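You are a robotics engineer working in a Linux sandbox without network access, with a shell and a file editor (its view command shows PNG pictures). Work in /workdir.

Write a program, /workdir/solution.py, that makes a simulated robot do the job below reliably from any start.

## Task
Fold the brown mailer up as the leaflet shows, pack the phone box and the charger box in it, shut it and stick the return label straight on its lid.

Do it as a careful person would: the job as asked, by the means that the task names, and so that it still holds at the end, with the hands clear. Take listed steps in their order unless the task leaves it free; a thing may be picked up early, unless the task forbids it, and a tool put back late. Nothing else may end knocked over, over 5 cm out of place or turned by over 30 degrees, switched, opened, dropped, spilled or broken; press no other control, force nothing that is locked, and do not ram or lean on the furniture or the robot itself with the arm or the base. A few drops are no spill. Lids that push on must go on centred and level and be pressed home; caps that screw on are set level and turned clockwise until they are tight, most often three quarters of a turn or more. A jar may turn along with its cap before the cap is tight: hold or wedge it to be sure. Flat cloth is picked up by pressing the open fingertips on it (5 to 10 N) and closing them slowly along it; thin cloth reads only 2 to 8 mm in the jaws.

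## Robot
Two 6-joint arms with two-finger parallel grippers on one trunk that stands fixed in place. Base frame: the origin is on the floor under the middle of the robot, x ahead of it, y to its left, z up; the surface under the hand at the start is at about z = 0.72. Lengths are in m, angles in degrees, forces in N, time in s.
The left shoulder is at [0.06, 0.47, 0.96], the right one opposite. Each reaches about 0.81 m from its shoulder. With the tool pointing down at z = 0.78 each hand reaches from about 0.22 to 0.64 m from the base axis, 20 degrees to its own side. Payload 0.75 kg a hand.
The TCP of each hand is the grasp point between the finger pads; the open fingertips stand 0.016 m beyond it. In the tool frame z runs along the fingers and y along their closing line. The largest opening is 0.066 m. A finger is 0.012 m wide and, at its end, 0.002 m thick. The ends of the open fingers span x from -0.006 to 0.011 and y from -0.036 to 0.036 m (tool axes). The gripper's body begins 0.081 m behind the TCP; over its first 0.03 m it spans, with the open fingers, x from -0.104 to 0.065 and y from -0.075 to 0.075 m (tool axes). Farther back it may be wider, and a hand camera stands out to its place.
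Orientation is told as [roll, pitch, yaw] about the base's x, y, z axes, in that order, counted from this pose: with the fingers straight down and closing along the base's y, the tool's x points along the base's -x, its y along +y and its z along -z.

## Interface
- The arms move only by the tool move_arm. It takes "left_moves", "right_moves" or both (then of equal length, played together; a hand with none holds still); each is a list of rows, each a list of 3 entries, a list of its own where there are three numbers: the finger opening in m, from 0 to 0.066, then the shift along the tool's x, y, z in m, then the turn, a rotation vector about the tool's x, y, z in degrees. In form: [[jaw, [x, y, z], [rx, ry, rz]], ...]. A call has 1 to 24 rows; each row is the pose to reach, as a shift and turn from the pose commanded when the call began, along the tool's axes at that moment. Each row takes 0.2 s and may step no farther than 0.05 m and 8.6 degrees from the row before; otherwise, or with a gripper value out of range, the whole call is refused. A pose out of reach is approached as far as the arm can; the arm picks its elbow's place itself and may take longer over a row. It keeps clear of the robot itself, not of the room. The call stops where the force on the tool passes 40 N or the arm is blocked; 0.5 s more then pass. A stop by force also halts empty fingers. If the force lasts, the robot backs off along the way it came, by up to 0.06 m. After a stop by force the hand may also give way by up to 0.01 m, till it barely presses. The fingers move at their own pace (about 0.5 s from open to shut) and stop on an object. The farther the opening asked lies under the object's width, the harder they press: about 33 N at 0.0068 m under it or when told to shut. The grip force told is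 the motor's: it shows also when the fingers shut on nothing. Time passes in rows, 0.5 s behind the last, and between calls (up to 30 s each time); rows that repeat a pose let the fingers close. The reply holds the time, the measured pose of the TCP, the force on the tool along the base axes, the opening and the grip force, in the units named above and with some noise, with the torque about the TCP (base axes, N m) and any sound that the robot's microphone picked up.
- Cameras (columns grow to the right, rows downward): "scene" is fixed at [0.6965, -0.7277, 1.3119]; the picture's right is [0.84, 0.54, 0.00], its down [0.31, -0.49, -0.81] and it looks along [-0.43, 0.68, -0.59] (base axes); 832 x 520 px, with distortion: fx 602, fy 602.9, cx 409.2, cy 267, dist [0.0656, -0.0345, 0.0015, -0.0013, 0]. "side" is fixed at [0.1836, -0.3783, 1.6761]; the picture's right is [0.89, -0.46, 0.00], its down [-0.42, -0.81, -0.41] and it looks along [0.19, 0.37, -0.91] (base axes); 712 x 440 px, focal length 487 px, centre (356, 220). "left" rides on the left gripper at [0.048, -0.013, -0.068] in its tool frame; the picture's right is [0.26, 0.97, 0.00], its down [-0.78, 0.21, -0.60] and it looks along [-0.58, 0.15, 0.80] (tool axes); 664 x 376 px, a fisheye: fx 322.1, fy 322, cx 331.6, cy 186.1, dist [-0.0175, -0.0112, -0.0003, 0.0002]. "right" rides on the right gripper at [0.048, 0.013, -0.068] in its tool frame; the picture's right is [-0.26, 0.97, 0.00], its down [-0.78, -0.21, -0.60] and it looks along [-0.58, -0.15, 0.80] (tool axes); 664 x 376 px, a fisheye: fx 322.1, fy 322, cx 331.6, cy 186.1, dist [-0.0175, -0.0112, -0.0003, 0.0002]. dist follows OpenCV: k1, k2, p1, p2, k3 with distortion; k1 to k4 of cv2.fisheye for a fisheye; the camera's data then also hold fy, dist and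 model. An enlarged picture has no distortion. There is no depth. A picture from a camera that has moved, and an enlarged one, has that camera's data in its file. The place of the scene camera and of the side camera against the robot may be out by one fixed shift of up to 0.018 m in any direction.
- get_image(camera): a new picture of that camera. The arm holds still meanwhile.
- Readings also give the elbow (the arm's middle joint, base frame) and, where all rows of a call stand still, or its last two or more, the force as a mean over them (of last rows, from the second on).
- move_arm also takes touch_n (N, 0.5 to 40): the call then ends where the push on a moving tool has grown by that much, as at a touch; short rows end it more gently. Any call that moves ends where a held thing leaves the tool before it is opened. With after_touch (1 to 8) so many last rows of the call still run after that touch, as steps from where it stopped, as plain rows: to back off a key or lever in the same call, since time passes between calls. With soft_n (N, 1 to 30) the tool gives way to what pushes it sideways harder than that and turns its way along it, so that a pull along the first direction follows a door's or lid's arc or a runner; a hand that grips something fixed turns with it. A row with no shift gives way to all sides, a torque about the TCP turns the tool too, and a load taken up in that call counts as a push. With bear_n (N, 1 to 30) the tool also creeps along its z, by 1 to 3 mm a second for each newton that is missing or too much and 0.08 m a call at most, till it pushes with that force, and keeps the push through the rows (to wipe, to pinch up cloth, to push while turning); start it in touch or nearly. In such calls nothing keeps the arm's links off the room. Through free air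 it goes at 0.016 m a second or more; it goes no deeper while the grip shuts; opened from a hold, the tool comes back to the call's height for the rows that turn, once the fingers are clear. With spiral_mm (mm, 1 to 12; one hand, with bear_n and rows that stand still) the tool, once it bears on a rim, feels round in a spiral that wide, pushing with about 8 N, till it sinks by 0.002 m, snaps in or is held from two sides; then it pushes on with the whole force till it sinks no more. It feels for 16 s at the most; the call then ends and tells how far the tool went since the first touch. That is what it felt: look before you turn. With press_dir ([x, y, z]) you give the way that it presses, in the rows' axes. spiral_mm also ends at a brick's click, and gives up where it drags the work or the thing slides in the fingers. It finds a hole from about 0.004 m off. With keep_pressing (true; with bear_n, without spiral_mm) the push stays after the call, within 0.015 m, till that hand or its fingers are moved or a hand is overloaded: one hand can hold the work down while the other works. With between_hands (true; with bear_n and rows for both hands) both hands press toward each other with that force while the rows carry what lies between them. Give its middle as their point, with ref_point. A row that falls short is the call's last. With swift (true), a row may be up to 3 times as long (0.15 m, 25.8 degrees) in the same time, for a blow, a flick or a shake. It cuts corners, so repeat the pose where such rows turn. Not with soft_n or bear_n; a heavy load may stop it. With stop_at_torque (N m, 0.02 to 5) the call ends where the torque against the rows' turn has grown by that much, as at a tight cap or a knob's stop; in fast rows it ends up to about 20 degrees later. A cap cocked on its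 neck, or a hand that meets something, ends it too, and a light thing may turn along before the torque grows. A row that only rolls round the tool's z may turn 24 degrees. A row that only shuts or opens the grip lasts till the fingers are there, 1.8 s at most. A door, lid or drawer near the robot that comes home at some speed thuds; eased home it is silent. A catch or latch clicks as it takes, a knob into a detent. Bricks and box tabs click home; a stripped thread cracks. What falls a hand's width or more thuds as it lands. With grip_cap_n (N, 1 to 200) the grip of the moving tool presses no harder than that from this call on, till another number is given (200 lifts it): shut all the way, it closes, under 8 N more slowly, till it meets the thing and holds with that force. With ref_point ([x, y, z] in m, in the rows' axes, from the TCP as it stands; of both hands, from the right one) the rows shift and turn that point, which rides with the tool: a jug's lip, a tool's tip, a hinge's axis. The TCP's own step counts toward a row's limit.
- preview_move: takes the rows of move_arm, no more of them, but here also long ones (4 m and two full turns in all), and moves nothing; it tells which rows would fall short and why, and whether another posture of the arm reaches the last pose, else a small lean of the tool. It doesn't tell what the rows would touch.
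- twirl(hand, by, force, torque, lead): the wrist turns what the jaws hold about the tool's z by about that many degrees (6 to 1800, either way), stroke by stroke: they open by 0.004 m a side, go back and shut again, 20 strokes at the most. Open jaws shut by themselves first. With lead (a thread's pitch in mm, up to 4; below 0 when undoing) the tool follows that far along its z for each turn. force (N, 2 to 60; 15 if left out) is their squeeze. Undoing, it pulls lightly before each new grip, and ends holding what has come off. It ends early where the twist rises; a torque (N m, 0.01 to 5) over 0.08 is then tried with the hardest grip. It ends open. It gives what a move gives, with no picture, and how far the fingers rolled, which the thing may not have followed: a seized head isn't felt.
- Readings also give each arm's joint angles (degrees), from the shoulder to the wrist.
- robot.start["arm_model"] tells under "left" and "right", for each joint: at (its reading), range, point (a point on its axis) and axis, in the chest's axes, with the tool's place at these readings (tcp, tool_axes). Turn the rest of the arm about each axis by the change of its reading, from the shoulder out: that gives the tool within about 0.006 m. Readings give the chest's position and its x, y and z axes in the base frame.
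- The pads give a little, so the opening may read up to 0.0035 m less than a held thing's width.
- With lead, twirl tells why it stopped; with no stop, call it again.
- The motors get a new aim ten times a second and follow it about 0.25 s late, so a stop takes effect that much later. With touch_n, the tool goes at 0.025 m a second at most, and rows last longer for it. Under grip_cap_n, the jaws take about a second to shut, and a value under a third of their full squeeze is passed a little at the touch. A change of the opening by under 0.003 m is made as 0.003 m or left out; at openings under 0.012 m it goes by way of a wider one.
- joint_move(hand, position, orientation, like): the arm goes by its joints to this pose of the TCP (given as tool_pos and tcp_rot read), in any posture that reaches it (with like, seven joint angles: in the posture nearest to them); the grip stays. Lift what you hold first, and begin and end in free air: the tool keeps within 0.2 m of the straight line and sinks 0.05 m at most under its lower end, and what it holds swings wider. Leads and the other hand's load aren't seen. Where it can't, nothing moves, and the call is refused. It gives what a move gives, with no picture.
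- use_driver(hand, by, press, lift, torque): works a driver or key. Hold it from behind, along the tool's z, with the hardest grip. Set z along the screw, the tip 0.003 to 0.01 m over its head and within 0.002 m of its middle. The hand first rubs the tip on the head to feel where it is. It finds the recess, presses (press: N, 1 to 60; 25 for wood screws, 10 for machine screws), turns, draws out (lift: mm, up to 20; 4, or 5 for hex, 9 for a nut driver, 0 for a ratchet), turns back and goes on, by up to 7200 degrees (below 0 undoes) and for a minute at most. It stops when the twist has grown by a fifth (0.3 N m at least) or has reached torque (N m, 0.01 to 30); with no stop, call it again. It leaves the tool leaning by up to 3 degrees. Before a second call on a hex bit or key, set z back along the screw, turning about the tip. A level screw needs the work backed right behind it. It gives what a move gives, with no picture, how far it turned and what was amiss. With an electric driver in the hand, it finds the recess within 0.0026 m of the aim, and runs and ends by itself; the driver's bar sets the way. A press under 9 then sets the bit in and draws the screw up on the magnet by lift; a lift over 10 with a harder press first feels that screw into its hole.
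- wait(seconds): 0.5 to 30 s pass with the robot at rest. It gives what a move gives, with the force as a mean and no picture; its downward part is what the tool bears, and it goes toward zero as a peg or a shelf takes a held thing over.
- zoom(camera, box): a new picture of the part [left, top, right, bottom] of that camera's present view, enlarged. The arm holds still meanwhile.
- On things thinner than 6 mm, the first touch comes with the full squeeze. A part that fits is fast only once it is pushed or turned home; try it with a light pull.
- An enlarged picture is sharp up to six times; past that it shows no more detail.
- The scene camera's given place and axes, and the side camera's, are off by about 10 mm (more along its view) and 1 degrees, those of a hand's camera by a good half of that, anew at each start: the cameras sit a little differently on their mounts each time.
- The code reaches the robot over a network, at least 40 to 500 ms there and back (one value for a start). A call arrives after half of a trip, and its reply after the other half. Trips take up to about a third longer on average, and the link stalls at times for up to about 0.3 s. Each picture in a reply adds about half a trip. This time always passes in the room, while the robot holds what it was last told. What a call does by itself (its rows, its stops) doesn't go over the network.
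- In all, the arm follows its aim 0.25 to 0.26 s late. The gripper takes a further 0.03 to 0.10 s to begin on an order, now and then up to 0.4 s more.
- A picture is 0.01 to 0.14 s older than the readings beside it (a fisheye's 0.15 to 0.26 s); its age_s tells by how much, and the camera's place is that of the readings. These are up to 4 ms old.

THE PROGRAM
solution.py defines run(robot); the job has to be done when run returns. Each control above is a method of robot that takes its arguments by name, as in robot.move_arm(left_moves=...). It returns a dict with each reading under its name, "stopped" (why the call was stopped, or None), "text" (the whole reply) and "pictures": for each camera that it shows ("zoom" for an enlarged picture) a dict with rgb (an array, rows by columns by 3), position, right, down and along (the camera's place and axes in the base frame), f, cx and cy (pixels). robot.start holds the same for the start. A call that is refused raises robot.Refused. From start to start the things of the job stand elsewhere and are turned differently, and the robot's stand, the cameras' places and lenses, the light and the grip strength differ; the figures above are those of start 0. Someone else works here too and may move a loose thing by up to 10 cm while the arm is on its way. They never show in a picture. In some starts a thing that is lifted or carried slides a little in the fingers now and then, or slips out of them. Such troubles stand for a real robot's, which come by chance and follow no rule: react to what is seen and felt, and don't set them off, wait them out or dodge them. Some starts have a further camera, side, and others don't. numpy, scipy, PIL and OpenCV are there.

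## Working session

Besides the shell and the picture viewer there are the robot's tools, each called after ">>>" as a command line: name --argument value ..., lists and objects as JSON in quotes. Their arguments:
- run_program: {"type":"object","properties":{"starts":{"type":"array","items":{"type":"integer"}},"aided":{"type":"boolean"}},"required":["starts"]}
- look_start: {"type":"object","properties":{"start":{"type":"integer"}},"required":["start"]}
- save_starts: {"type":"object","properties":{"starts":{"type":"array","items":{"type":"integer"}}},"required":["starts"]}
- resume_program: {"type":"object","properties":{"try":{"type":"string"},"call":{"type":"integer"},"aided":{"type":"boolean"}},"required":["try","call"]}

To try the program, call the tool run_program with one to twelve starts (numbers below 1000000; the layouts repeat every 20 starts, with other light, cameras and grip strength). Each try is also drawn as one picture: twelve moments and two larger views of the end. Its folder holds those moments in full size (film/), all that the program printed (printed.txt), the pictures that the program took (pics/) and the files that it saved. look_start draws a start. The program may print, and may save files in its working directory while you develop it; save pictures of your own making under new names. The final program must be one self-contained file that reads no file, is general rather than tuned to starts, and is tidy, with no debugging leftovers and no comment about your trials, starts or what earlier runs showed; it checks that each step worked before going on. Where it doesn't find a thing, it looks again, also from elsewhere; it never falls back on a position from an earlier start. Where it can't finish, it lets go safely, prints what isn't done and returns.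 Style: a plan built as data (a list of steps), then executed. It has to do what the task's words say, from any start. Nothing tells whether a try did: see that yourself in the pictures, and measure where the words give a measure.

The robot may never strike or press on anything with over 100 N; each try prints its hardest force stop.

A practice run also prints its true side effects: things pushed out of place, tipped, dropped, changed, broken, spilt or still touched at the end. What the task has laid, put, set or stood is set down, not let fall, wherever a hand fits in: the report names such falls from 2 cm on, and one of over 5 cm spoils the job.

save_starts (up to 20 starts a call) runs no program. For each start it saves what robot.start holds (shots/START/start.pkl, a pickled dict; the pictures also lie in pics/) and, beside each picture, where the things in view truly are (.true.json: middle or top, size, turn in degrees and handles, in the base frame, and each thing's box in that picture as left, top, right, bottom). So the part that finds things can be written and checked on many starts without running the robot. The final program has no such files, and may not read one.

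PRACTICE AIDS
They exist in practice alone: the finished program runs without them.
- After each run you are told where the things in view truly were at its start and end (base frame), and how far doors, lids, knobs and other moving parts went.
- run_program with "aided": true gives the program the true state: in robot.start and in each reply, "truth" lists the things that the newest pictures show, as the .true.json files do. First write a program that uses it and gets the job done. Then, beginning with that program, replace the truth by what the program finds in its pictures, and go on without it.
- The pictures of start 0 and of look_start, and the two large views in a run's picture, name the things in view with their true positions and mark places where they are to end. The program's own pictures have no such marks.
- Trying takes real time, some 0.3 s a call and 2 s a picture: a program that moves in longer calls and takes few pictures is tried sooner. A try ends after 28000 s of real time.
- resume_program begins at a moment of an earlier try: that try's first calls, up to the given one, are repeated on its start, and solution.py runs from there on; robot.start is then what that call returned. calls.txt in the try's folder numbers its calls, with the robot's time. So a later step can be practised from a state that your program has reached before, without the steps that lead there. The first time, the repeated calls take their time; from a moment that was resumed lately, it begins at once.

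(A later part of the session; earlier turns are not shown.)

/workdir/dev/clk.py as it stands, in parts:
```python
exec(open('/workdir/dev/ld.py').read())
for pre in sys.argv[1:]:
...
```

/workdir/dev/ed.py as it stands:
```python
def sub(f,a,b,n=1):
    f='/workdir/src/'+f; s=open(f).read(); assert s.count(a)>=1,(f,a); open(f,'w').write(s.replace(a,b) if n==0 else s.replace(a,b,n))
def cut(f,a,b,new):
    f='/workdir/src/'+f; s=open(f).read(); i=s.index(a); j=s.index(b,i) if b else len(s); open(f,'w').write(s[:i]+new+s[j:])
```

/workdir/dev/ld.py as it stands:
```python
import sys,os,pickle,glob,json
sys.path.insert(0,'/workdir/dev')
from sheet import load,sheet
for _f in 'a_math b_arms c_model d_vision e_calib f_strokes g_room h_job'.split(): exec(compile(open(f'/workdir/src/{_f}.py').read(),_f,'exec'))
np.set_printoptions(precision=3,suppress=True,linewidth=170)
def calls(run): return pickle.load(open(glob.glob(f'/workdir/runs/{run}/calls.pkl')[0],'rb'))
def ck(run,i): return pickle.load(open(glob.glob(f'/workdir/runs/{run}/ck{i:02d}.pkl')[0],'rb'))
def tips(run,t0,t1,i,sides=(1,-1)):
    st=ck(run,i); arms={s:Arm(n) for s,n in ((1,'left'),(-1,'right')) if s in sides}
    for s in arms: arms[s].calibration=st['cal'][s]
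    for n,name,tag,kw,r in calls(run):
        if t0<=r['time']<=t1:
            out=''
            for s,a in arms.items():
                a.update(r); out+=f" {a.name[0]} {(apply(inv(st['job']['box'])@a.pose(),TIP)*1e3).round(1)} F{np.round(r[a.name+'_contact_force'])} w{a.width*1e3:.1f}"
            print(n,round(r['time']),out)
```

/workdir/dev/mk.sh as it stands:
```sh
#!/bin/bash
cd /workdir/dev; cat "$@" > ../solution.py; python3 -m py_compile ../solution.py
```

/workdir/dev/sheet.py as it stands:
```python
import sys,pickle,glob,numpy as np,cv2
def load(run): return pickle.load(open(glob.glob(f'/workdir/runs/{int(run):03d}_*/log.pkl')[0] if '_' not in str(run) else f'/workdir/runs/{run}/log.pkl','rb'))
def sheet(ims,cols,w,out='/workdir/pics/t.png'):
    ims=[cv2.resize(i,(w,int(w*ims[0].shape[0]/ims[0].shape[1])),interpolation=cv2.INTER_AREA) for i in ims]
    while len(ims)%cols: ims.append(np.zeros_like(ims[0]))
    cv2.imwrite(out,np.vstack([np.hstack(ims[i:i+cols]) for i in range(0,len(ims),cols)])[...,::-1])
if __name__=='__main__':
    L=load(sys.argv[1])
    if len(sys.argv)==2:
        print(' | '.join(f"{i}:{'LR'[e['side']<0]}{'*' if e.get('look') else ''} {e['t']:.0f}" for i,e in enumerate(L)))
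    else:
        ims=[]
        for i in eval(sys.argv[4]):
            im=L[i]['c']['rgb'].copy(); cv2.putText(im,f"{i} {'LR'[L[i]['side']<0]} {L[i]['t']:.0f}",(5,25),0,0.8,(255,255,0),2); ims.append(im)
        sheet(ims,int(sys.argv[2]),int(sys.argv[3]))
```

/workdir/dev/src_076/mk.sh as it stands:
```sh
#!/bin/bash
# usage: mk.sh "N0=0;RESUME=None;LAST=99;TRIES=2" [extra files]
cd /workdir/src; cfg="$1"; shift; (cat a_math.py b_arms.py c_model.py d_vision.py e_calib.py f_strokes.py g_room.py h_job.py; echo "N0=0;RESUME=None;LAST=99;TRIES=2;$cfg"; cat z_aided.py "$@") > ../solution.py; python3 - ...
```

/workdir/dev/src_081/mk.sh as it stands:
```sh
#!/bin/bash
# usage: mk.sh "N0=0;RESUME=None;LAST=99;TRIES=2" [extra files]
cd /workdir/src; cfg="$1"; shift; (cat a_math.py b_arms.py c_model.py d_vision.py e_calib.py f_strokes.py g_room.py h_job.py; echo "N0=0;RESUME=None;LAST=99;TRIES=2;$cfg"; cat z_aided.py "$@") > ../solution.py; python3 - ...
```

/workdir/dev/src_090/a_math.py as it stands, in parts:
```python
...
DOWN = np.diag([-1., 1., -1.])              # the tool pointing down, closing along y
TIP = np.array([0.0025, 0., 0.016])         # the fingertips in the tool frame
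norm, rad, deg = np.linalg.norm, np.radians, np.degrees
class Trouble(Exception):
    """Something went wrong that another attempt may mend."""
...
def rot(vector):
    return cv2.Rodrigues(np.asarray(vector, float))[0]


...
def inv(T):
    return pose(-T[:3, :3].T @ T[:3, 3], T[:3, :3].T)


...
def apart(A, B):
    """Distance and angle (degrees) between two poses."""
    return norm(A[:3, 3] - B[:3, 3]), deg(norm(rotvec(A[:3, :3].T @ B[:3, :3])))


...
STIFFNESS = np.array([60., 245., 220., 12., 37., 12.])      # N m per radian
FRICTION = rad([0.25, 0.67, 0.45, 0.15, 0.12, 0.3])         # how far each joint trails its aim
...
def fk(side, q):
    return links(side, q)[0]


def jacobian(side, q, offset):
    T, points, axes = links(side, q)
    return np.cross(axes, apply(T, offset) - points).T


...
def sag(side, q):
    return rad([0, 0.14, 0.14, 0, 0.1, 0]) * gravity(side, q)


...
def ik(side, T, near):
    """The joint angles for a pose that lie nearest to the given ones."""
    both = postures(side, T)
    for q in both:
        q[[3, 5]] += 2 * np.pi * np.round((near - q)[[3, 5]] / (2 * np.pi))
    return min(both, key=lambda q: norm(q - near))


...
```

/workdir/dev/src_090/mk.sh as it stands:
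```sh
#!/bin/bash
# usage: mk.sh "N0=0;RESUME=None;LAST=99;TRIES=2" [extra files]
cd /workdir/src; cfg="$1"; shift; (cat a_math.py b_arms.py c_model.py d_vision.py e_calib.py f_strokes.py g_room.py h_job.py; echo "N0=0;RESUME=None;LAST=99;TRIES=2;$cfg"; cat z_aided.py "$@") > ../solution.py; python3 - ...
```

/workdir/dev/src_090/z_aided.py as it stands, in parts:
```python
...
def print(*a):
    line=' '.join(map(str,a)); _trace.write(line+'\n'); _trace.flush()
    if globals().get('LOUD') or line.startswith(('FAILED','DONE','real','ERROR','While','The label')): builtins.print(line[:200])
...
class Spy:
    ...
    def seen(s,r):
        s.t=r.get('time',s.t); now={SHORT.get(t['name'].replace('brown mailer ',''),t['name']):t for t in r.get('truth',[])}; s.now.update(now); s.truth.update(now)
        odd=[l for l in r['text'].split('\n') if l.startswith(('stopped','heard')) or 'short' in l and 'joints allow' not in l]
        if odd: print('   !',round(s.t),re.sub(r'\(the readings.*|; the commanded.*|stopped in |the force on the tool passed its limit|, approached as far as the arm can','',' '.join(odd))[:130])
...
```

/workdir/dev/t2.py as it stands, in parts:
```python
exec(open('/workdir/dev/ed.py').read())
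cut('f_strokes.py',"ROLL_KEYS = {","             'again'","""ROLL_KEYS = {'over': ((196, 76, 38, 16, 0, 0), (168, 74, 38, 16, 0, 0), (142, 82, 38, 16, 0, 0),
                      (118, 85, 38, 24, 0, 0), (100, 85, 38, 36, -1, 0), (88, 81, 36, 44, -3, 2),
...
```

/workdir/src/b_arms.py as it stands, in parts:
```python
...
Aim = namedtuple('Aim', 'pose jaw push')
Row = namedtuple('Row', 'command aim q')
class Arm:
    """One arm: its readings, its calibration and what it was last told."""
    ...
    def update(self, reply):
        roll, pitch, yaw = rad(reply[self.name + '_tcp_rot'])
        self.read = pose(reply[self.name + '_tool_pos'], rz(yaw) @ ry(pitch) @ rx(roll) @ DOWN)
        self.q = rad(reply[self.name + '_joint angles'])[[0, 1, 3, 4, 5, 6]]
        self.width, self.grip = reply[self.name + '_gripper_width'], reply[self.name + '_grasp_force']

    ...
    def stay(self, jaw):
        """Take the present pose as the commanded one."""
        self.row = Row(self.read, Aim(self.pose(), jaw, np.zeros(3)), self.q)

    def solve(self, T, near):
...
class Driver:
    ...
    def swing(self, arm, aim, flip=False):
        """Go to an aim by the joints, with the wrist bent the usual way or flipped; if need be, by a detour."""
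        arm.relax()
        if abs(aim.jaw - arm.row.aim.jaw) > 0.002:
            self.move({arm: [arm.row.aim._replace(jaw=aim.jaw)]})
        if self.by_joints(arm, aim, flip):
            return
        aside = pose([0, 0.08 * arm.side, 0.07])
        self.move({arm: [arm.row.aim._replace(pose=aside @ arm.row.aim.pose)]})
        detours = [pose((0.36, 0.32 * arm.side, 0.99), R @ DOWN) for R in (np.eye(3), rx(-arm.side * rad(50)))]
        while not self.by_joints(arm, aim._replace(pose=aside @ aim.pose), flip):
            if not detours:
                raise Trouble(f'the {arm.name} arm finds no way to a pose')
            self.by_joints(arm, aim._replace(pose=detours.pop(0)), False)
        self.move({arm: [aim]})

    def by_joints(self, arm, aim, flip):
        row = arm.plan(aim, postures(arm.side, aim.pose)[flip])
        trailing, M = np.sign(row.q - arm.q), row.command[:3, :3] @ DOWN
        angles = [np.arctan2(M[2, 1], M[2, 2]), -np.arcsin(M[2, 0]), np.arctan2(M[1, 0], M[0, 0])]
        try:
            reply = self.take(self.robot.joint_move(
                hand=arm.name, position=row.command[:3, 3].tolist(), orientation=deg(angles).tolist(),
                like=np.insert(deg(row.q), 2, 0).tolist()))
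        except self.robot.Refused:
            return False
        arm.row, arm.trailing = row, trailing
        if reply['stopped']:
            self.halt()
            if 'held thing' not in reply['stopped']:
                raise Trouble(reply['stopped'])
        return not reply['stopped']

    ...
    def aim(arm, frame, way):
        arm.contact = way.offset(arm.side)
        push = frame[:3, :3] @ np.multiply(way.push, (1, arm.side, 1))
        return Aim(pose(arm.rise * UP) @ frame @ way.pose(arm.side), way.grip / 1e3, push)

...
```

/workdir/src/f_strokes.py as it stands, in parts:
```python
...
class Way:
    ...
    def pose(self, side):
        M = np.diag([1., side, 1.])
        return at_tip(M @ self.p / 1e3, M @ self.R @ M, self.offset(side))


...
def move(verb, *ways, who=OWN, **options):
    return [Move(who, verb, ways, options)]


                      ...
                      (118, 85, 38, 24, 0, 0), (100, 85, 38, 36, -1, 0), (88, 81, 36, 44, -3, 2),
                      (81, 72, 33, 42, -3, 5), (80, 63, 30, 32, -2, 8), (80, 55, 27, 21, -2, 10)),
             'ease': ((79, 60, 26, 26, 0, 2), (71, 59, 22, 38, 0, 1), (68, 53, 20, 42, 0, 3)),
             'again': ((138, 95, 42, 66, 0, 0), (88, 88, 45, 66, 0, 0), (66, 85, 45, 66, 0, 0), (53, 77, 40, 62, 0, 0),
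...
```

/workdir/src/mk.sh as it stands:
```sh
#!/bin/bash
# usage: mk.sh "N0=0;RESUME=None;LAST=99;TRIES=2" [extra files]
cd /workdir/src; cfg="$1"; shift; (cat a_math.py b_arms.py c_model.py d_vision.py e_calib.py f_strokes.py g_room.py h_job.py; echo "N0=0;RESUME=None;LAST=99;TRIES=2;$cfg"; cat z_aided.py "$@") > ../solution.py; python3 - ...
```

```bash
cd /workdir; cat > /tmp/a.py <<'E'
exec(open('/workdir/dev/ld.py').read())
for f in sorted(glob.glob('/workdir/runs/0[89]*/calls.pkl')):
    C=pickle.load(open(f,'rb'))
    for k,(n,name,tag,kw,r) in enumerate(C):
        if not r['stopped']: continue
        out=''
        for s,nm in ((1,'left'),(-1,'right')):
            a=Arm(nm); a.update(r); X=a.read.copy(); q0=a.q; D=np.eye(4); last=None
            s0=(fk(s,q0-sag(s,q0))[:3,3]-fk(s,q0)[:3,3])*1e3
            for n2,name2,_,kw2,r2 in C[k+1:]:
                if name2=='joint_move' and kw2['hand']==nm or r2['stopped'] or 'short' in r2['text'].replace('joints allow',''): break
                if nm+'_moves' in kw2:
                    j,p,w=kw2[nm+'_moves'][-1]; D=D@pose(p,rot(rad(w)))
                    a.update(r2)
                    if a.read[2,3]>0.80: last=(a.read.copy(),a.q.copy(),D.copy())
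            if last:
                T,q,D=last; cmd=fk(s,q-sag(s,q))@inv(fk(s,q))@T; X2=cmd@inv(D)
                out+=f" {nm[0]}{'*' if nm in r['stopped'] else ' '} off{((X2[:3,3]-X[:3,3])*1e3).round().astype(int)} rot{apart(X,X2)[1]:.1f} sag{s0.round().astype(int)} F{np.round(r[nm+'_contact_force']).astype(int)}"
        print(f.split('/')[-2],n,tag[:14],'held' if 'held' in r['stopped'] else 'force',out)
E
python3 /tmp/a.py
```

```text
081_start1 374 fold the right held  l* off[ 4 -5  8] rot1.1 sag[ 4 -6 11] F[-1  2  5] r* off[1 1 4] rot0.7 sag[ 4  4 10] F[-1 -1  0]
081_start17 205 raise the back held  l* off[ 7 -6  7] rot1.4 sag[ 5 -4 10] F[ 0 -1 -1] r  off[ 3 -2  2] rot0.4 sag[5 4 7] F[0 0 3]
081_start17 252 loosen the lef held  l* off[-2 -2  0] rot0.4 sag[ 3 -5  8] F[ 1 -1 -2]
081_start17 310 fold the right held  l* off[ 2 -7  8] rot1.2 sag[ 4 -6 11] F[0 1 4] r* off[-3  1  5] rot0.7 sag[ 5  4 15] F[-1 -2  1]
081_start2 304 loosen the lef held  l* off[-2 -1  0] rot0.3 sag[ 3 -5  8] F[-1  1  0]
081_start2 419 fold the left  held  l* off[ 5 -7 10] rot1.6 sag[ 5 -4 12] F[0 2 3] r  off[3 6 8] rot1.1 sag[ 4  5 10] F[0 0 3]
081_start3 264 loosen the lef held  l* off[ 0 -2  2] rot0.3 sag[ 3 -5  8] F[-1  0  0]
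081_start3 429 roll the left  force  l  off[ 2 -1  1] rot0.5 sag[ 4 -5 10] F[-4  2  2] r* off[0 0 3] rot0.2 sag[ 4  6 14] F[1 1 0]
081_start3 495 roll the left  force  l* off[0 1 2] rot0.5 sag[ 5 -3  9] F[ 1 -1  1] r  off[2 3 9] rot1.1 sag[ 5  7 19] F[1 2 2]
081_start3 533 roll the left  force  l* off[ 0 -1  1] rot0.4 sag[ 5 -3  9] F[1 0 1] r  off[3 5 8] rot1.5 sag[ 5  7 19] F[-3 -5  2]
081_start3 568 roll the left  force  l* off[-1 -1  5] rot0.9 sag[ 5 -4  9] F[ 4 -2 -1] r  off[2 7 8] rot1.6 sag[ 5  7 18] F[-3 -4  3]
081_start6 261 raise the back held  l* off[4 0 7] rot1.4 sag[ 5 -3  9] F[-2  0  0] r  off[ 0 -4  4] rot0.4 sag[4 4 8] F[ 0 -1  4]
084_start1 211 raise the back held  l* off[ 4 -5 10] rot1.5 sag[ 6 -3 12] F[1 0 0] r  off[ 1 -1 -1] rot0.2 sag[4 4 6] F[ 0 -1  6]
084_start1 390 roll the left  force  l* off[ 1 -1  1] rot0.9 sag[ 4 -4  9] F[0 0 3] r  off[-1  5  5] rot0.6 sag[ 5  6 16] F[ 0 -1  3]
084_start10 224 loosen the lef held  l* off[-1 -3  0] rot0.6 sag[ 3 -5  8] F[ 0  0 -3]
084_start13 212 loosen the lef held  l* off[ 1 -1  0] rot0.4 sag[ 3 -5  7] F[-1  0  0]
084_start13 305 fold the right held  l* off[ 3 -2  5] rot0.9 sag[ 4 -4  7] F[-1  2  5] r* off[0 0 6] rot0.8 sag[ 4  6 15] F[-2 -3  0]
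084_start13 497 roll the right force  l  off[-1 -2  4] rot0.7 sag[ 5 -6 14] F[-1  2  5] r* off[ 4  4 18] rot2.0 sag[ 5  4 17] F[5 3 4]
084_start17 334 raise the back held  l* off[ 5 -5  7] rot1.3 sag[ 5 -3  9] F[ 1  0 -1] r  off[1 0 0] rot0.4 sag[4 4 7] F[0 0 5]
084_start17 822 tuck the flap  held  l* off[ 5 -6 12] rot1.5 sag[ 3 -5 18] F[-2  0  1] r  off[3 2 7] rot1.0 sag[ 5  3 11] F[-1 -1  2]
085_start2 462 roll the left  held  l* off[ 2 -7  7] rot1.3 sag[ 4 -6 12] F[0 0 3] r  off[0 1 2] rot0.2 sag[ 4  5 10] F[-1 -1  4]
090_start22 298 loosen the rig held  r* off[-1  2 -1] rot0.4 sag[3 5 9] F[0 0 0]
090_start26 96 raise the fron force  l* off[-2  3 -1] rot0.3 sag[ 4 -3  5] F[ 3 -2  0] r  off[-1  3  5] rot0.7 sag[ 4  7 17] F[-6 -8  1]
090_start26 329 loosen the rig held  r* off[0 0 0] rot0.5 sag[ 3  6 10] F[-1 -2  0]
090_start26 530 roll the left  force  l* off[-4 -5  2] rot0.8 sag[ 5 -4 11] F[1 2 3] r  off[-1  1  3] rot0.5 sag[ 4  6 12] F[ 0 -2  3]
090_start28 189 raise the back held  l* off[ 2 -4  8] rot1.2 sag[ 6 -3 13] F[ 1 -1  0] r  off[2 0 1] rot0.5 sag[4 4 6] F[0 0 3]
090_start28 236 loosen the lef held  l* off[-1 -2  0] rot0.5 sag[ 3 -5  8] F[-1  1 -2]
090_start28 317 fold the right held  l* off[ 3 -4  7] rot1.0 sag[ 4 -4  8] F[-2  2  4] r* off[3 5 9] rot1.3 sag[ 5  5 17] F[-1 -2  2]
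090_start28 408 lift the left  force  l* off[-2  2  0] rot0.3 sag[ 4 -2  6] F[ 1 -1  0] r  off[1 2 5] rot0.7 sag[ 4  6 12] F[-1 -1  4]
090_start28 434 lift the left  force  l* off[-2 -3  2] rot0.5 sag[ 4 -2  6] F[0 0 0] r  off[1 1 3] rot0.6 sag[ 4  6 12] F[-2  2  3]
090_start28 462 lift the left  force  l* off[-2  5  1] rot0.4 sag[ 4 -2  6] F[ 2 -3  0] r  off[2 1 3] rot0.5 sag[ 4  6 12] F[-1 -1  4]
090_start28 494 lift the left  force  l* off[-1  1  1] rot0.3 sag[ 4 -2  6] F[1 0 0] r  off[2 3 5] rot0.7 sag[ 4  6 12] F[ 0 -1  4]
090_start34 153 raise the fron force  l  off[ 1 -2  0] rot0.6 sag[ 3 -2  5] F[-2  1  2] r* off[ 2  6 11] rot1.2 sag[ 5  6 16] F[ 0 -1  2]
090_start34 571 roll the right force  l  off[-1 -1  3] rot0.5 sag[ 5 -6 14] F[0 0 3] r* off[-2  6  4] rot0.8 sag[ 5  5 15] F[1 0 1]
090_start34 608 roll the right force  l  off[ 0 -3  5] rot0.9 sag[ 5 -6 14] F[-1  1  4] r* off[1 5 7] rot1.4 sag[ 5  4 15] F[5 2 4]
090_start37 96 raise the fron force  l* off[-4 -3  3] rot0.5 sag[ 4 -6 12] F[ 3 -3  2] r  off[2 4 3] rot0.9 sag[ 6  5 12] F[-4 -3  1]
090_start37 124 raise the fron force  l* off[-3 -1  3] rot0.5 sag[ 4 -6 12] F[ 2 -2 -1] r  off[1 3 2] rot1.2 sag[ 6  5 12] F[-5 -4  3]
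090_start37 151 raise the fron force  l* off[-2 -1  2] rot0.3 sag[ 5 -5 11] F[ 2 -2  3] r  off[2 1 2] rot0.6 sag[ 5  5 12] F[-3 -3  2]
090_start37 448 loosen the lef held  l* off[-3 -2  2] rot0.5 sag[ 3 -5  8] F[ 0  0 -1]
090_start38 434 lift the left  force  l* off[ 0 -2  1] rot0.5 sag[ 3 -1  4] F[-1  4  6] r  off[1 2 4] rot0.7 sag[ 5  6 14] F[1 2 2]
090_start38 865 tuck the flap  held  l* off[ 3 -4 14] rot1.6 sag[ 3 -5 18] F[ 2 -3  1] r  off[3 2 5] rot0.7 sag[ 5  3 12] F[0 0 3]
094_start26 543 roll the left  held  l* off[-1 -4  6] rot1.0 sag[ 4 -4 10] F[-2  1  1] r  off[ 3  6 10] rot1.3 sag[ 4  6 12] F[ 0 -2  3]
```

```bash
cd /workdir; cat > /tmp/a.py <<'E'
exec(open('/workdir/dev/ld.py').read())
R=[]
for f in sorted(glob.glob('/workdir/runs/0[89]*/calls.pkl')):
    C=pickle.load(open(f,'rb'))
    for k,(n,name,tag,kw,r) in enumerate(C):
        if not r['stopped']: continue
        out=''
        for s,nm in ((1,'left'),(-1,'right')):
            a=Arm(nm); a.update(r); X=a.read.copy(); q0=a.q; D=np.eye(4); last=None
            s0=(fk(s,q0-sag(s,q0))[:3,3]-fk(s,q0)[:3,3])*1e3
            for n2,name2,_,kw2,r2 in C[k+1:]:
                if name2=='joint_move' and kw2['hand']==nm or r2['stopped'] or 'short' in r2['text'].replace('joints allow',''): break
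                if nm+'_moves' in kw2:
                    Ds=[D]+[D@pose(p,rot(rad(w))) for j,p,w in kw2[nm+'_moves']]; D=Ds[-1]
                    a.update(r2)
                    if a.read[2,3]>0.80:
                        tr=np.zeros(6); qs=[ik(s,a.read@inv(D)@E,a.q) for E in Ds]
                        for qa,qb in zip(qs,qs[1:]): tr=np.clip(tr+(qb-qa)/rad(0.15),-1,1)
                        if norm(tr)>1.5: last=(a.read.copy(),a.q.copy(),D.copy(),tr)
            if last:
                T,q,D,tr=last; cmd=fk(s,q-sag(s,q)+FRICTION*tr)@inv(fk(s,q))@T; X2=cmd@inv(D)
                off=(X2[:3,3]-X[:3,3])*1e3; F=np.array(r[nm+'_contact_force'])
                g=(fk(s,q0-sag(s,q0)-jacobian(s,q0,TIP).T@F/STIFFNESS)[:3,3]-fk(s,q0)[:3,3])*1e3
                R.append((off,s0,g))
                out+=f" {nm[0]}{'*' if nm in r['stopped'] else ' '} off{off.round().astype(int)} k={off@s0/(s0@s0):.1f} sag{s0.round().astype(int)} F{F.round().astype(int)}"
        print(f.split('/')[-2],n,tag[:14],'held' if 'held' in r['stopped'] else 'force',out)
R=np.array(R)
for k in (0,.5,.7,.85,1): print(k,np.sqrt(((R[:,0]-k*R[:,1])**2).mean(0)))
print(np.sqrt(((R[:,0]-R[:,2])**2).mean(0)))
E
python3 /tmp/a.py | (grep -v force)
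```

```text
081_start1 374 fold the right held  l* off[ 0 -3  2] k=0.2 sag[ 4 -6 11] F[-1  2  5] r* off[0 2 5] k=0.4 sag[ 4  4 10] F[-1 -1  0]
081_start17 205 raise the back held  l* off[ 3 -8  8] k=0.9 sag[ 5 -4 10] F[ 0 -1 -1] r  off[6 2 6] k=0.9 sag[5 4 7] F[0 0 3]
081_start17 252 loosen the lef held  l* off[ 3 -5  6] k=0.8 sag[ 3 -5  8] F[ 1 -1 -2]
081_start17 310 fold the right held  l* off[ 2 -6 10] k=0.9 sag[ 4 -6 11] F[0 1 4] r* off[0 0 1] k=0.1 sag[ 5  4 15] F[-1 -2  1]
081_start2 304 loosen the lef held  l* off[ 2 -3  6] k=0.7 sag[ 3 -5  8] F[-1  1  0]
081_start2 419 fold the left  held  l* off[ 5 -5 12] k=1.1 sag[ 5 -4 12] F[0 2 3] r  off[4 5 8] k=0.8 sag[ 4  5 10] F[0 0 3]
081_start3 264 loosen the lef held  l* off[ 1 -8  8] k=1.1 sag[ 3 -5  8] F[-1  0  0]
081_start6 261 raise the back held  l* off[4 0 8] k=0.8 sag[ 5 -3  9] F[-2  0  0] r  off[2 0 9] k=0.8 sag[4 4 8] F[ 0 -1  4]
084_start1 211 raise the back held  l* off[ 4 -4 11] k=0.9 sag[ 6 -3 12] F[1 0 0] r  off[3 4 4] k=0.8 sag[4 4 6] F[ 0 -1  6]
084_start10 224 loosen the lef held  l* off[ 2 -6  5] k=0.8 sag[ 3 -5  8] F[ 0  0 -3]
084_start13 212 loosen the lef held  l* off[ 2 -6  6] k=0.9 sag[ 3 -5  7] F[-1  0  0]
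084_start13 305 fold the right held  l* off[ 4 -3  8] k=1.0 sag[ 4 -4  7] F[-1  2  5] r* off[-4  0  3] k=0.1 sag[ 4  6 15] F[-2 -3  0]
084_start17 334 raise the back held  l* off[ 7 -4 10] k=1.2 sag[ 5 -3  9] F[ 1  0 -1] r  off[4 4 4] k=0.7 sag[4 4 7] F[0 0 5]
084_start17 822 tuck the flap  held  l* off[ 6 -4 16] k=0.9 sag[ 3 -5 18] F[-2  0  1] r  off[ 5 -1  8] k=0.7 sag[ 5  3 11] F[-1 -1  2]
085_start2 462 roll the left  held  l* off[ 2 -4 10] k=0.8 sag[ 4 -6 12] F[0 0 3] r  off[4 3 7] k=0.7 sag[ 4  5 10] F[-1 -1  4]
090_start22 298 loosen the rig held  r* off[3 4 5] k=0.7 sag[3 5 9] F[0 0 0]
090_start26 329 loosen the rig held  r* off[5 3 7] k=0.7 sag[ 3  6 10] F[-1 -2  0]
090_start28 189 raise the back held  l* off[ 5 -2 11] k=0.8 sag[ 6 -3 13] F[ 1 -1  0] r  off[ 1 -1 -1] k=-0.1 sag[4 4 6] F[0 0 3]
090_start28 236 loosen the lef held  l* off[ 3 -5  6] k=0.8 sag[ 3 -5  8] F[-1  1 -2]
090_start28 317 fold the right held  l* off[ 5 -2  6] k=0.8 sag[ 4 -4  8] F[-2  2  4] r* off[1 4 7] k=0.4 sag[ 5  5 17] F[-1 -2  2]
090_start37 448 loosen the lef held  l* off[ 0 -5  8] k=0.9 sag[ 3 -5  8] F[ 0  0 -1]
090_start38 865 tuck the flap  held  l* off[ 3 -2 17] k=0.9 sag[ 3 -5 18] F[ 2 -3  1] r  off[ 4  2 10] k=0.8 sag[ 5  3 12] F[0 0 3]
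094_start26 543 roll the left  held  l* off[ 0 -2  5] k=0.4 sag[ 4 -4 10] F[-2  1  1] r  off[ 2  3 12] k=0.9 sag[ 4  6 12] F[ 0 -2  3]
0 [3.75  3.978 9.026]
0.5 [2.49  2.192 4.842]
0.7 [2.399 1.9   4.379]
0.85 [2.536 1.98  4.803]
1 [2.824 2.294 5.749]
[5.32  3.368 5.724]
```

```bash
cd /workdir; cat dev/x_tow.py; grep -m3 refused runs/090_start37/trace.txt; cat > /tmp/e.py <<'E'
exec(open('/workdir/dev/ed.py').read())
sub('b_arms.py','''        """Take the present pose as the commanded one."""
        self.row = Row(self.read, Aim(self.pose(), jaw, np.zeros(3)), self.q)
''','''        """Take the command to be the one that keeps the arm where it is."""
        borne = fk(self.side, self.q - 0.8 * sag(self.side, self.q)) @ inv(fk(self.side, self.q))
        self.row = Row(borne @ self.read, Aim(self.pose(), jaw, np.zeros(3)), self.q)
''')
cut('b_arms.py','''        detours = [pose(''','''    def by_joints''','''        near = aim._replace(pose=aside @ aim.pose)
        if not self.by_joints(arm, near, flip):
            neutral = aim._replace(pose=pose((0.36, 0.32 * arm.side, 0.99), DOWN))
            if not self.by_joints(arm, neutral, False):
                self.move({arm: [neutral]})
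            if not self.by_joints(arm, near, flip):
                if flip:
                    raise Trouble(f'the {arm.name} arm finds no way to a pose')
                self.move({arm: [near]})
        self.move({arm: [aim]})

''')
sub('f_strokes.py','(80, 63, 30, 32, -2, 8), (80, 55, 27, 21, -2, 10)),','(81, 63, 30, 33, -2, 8), (82, 57, 27, 27, -1, 10)),')
sub('f_strokes.py',"'ease': ((79, 60, 26, 26, 0, 2)","'ease': ((80, 61, 26, 30, 0, 2)")
E
python3 /tmp/e.py
```

```text
class Enough(Exception): pass
_tow=Driver.tow
def tow2(self,arms,start,goal,**o):
    s=self.robot; print('    tow',xy_yaw(start),'->',xy_yaw(goal)); n=len(s.calls)
    try: return _tow(self,arms,start,goal,**o)
    finally:
        for c in s.calls[n-1:]: print('      ',*[np.round(c[4][h+'_contact_force']).astype(int) for h in SIDES])
        print('      miss',*[(a.miss()*1e3).round() for a in arms])
Driver.tow=tow2
def stop(self,*a,**k):
    if LABEL:
        Job.make_room=lambda *a,**k:0; self.find('label'); self.peel_label(); arm=self.arms[-1]; d=self.drive
        print('peeled',deg(arm.q).round(),arm.width,arm.grip,self.hold)
        for k in range(8):
            ok=d.by_joints(arm,arm.row.aim._replace(pose=pose((0,0,0.01))@arm.row.aim.pose),bool(arm.q[4]<0)); print(k,ok,deg(arm.q).round(),arm.read[:3,3])
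            d.move({arm:[arm.row.aim._replace(pose=blend(arm.row.aim.pose,pose((0.36,-0.32,0.99),DOWN),0.25))]})
    raise Enough()
Job.work=stop
   refused joint_move it found no way there; nothing moved
   refused joint_move it found no way there; nothing moved
   refused joint_move it found no way there; nothing moved
```

```bash
cd /workdir; grep -n "borne\|neutral" src/b_arms.py; grep -n -A4 "^ROLL_KEYS" src/f_strokes.py; grep -n "@" runs/090_start37/trace.txt | tail -3; tail -25 runs/090_start37/trace.txt | cut -c1-150
```

```text
79:        borne = fk(self.side, self.q - 0.8 * sag(self.side, self.q)) @ inv(fk(self.side, self.q))
80:        self.row = Row(borne @ self.read, Aim(self.pose(), jaw, np.zeros(3)), self.q)
215:            neutral = aim._replace(pose=pose((0.36, 0.32 * arm.side, 0.99), DOWN))
216:            if not self.by_joints(arm, neutral, False):
217:                self.move({arm: [neutral]})
224:ROLL_KEYS = {'over': ((196, 76, 38, 16, 0, 0), (168, 74, 38, 16, 0, 0), (142, 82, 38, 16, 0, 0),
225-                      (118, 85, 38, 24, 0, 0), (100, 85, 38, 36, -1, 0), (88, 81, 36, 44, -3, 2),
226-                      (81, 72, 33, 42, -3, 5), (81, 63, 30, 33, -2, 8), (82, 57, 27, 27, -1, 10)),
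227-             'ease': ((80, 61, 26, 30, 0, 2), (71, 59, 22, 38, 0, 1), (68, 53, 20, 42, 0, 3)),
228-             'again': ((138, 95, 42, 66, 0, 0), (88, 88, 45, 66, 0, 0), (66, 85, 45, 66, 0, 0), (53, 77, 40, 62, 0, 0),
149:16 tuck the flap in @910
151:17 shut the lid @937
153:18 stick the label on @952
   refused joint_move it found no way there; nothing moved
   refused joint_move it found no way there; nothing moved
   refused joint_move it found no way there; nothing moved
   refused joint_move it found no way there; nothing moved
   refused joint_move it found no way there; nothing moved
   refused joint_move it found no way there; nothing moved
   refused joint_move it found no way there; nothing moved
   refused joint_move it found no way there; nothing moved
   refused joint_move it found no way there; nothing moved
While trying to stick the label on: the label cannot be brought to the lid
    at [('stick_label', 2038), ('lay_label', 2034)] call 993 t 1605 #114
  1614s #116  | moved [0 0] 0 
  1617s #118  | moved [0 0] 0 
    in box: stuck label 0.32 [-83. -63.] -82.7
    skew None
    hold [0. 0. 0.] [-12.6  -1.1  -1.3]
  1697s #128 tuck=85 | moved [-2 -1] 0 
    in box: stuck label 0.84 [  5. -23.] -172.7
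    skew 2.405211887918
  1730s #130  | moved [0 0] 0 
    in box: stuck label 0.85 [  6. -23.] -176.9
    skew -1.4754935415699038
ERROR PicklingError("Can't pickle <class '<run_path>.Hold'>: import of module '<run_path>' failed") [('run', 2204), ('checkpoint', 2190)]
settles [1.9 2.1 1. ]
real 1131
```

```bash
cd /workdir/src; nproc; free -g | head -2; ./mk.sh "TRIES=4"
```

```text
2
               total        used        free      shared  buff/cache   available
Mem:               3           0           3           0           0           3
```

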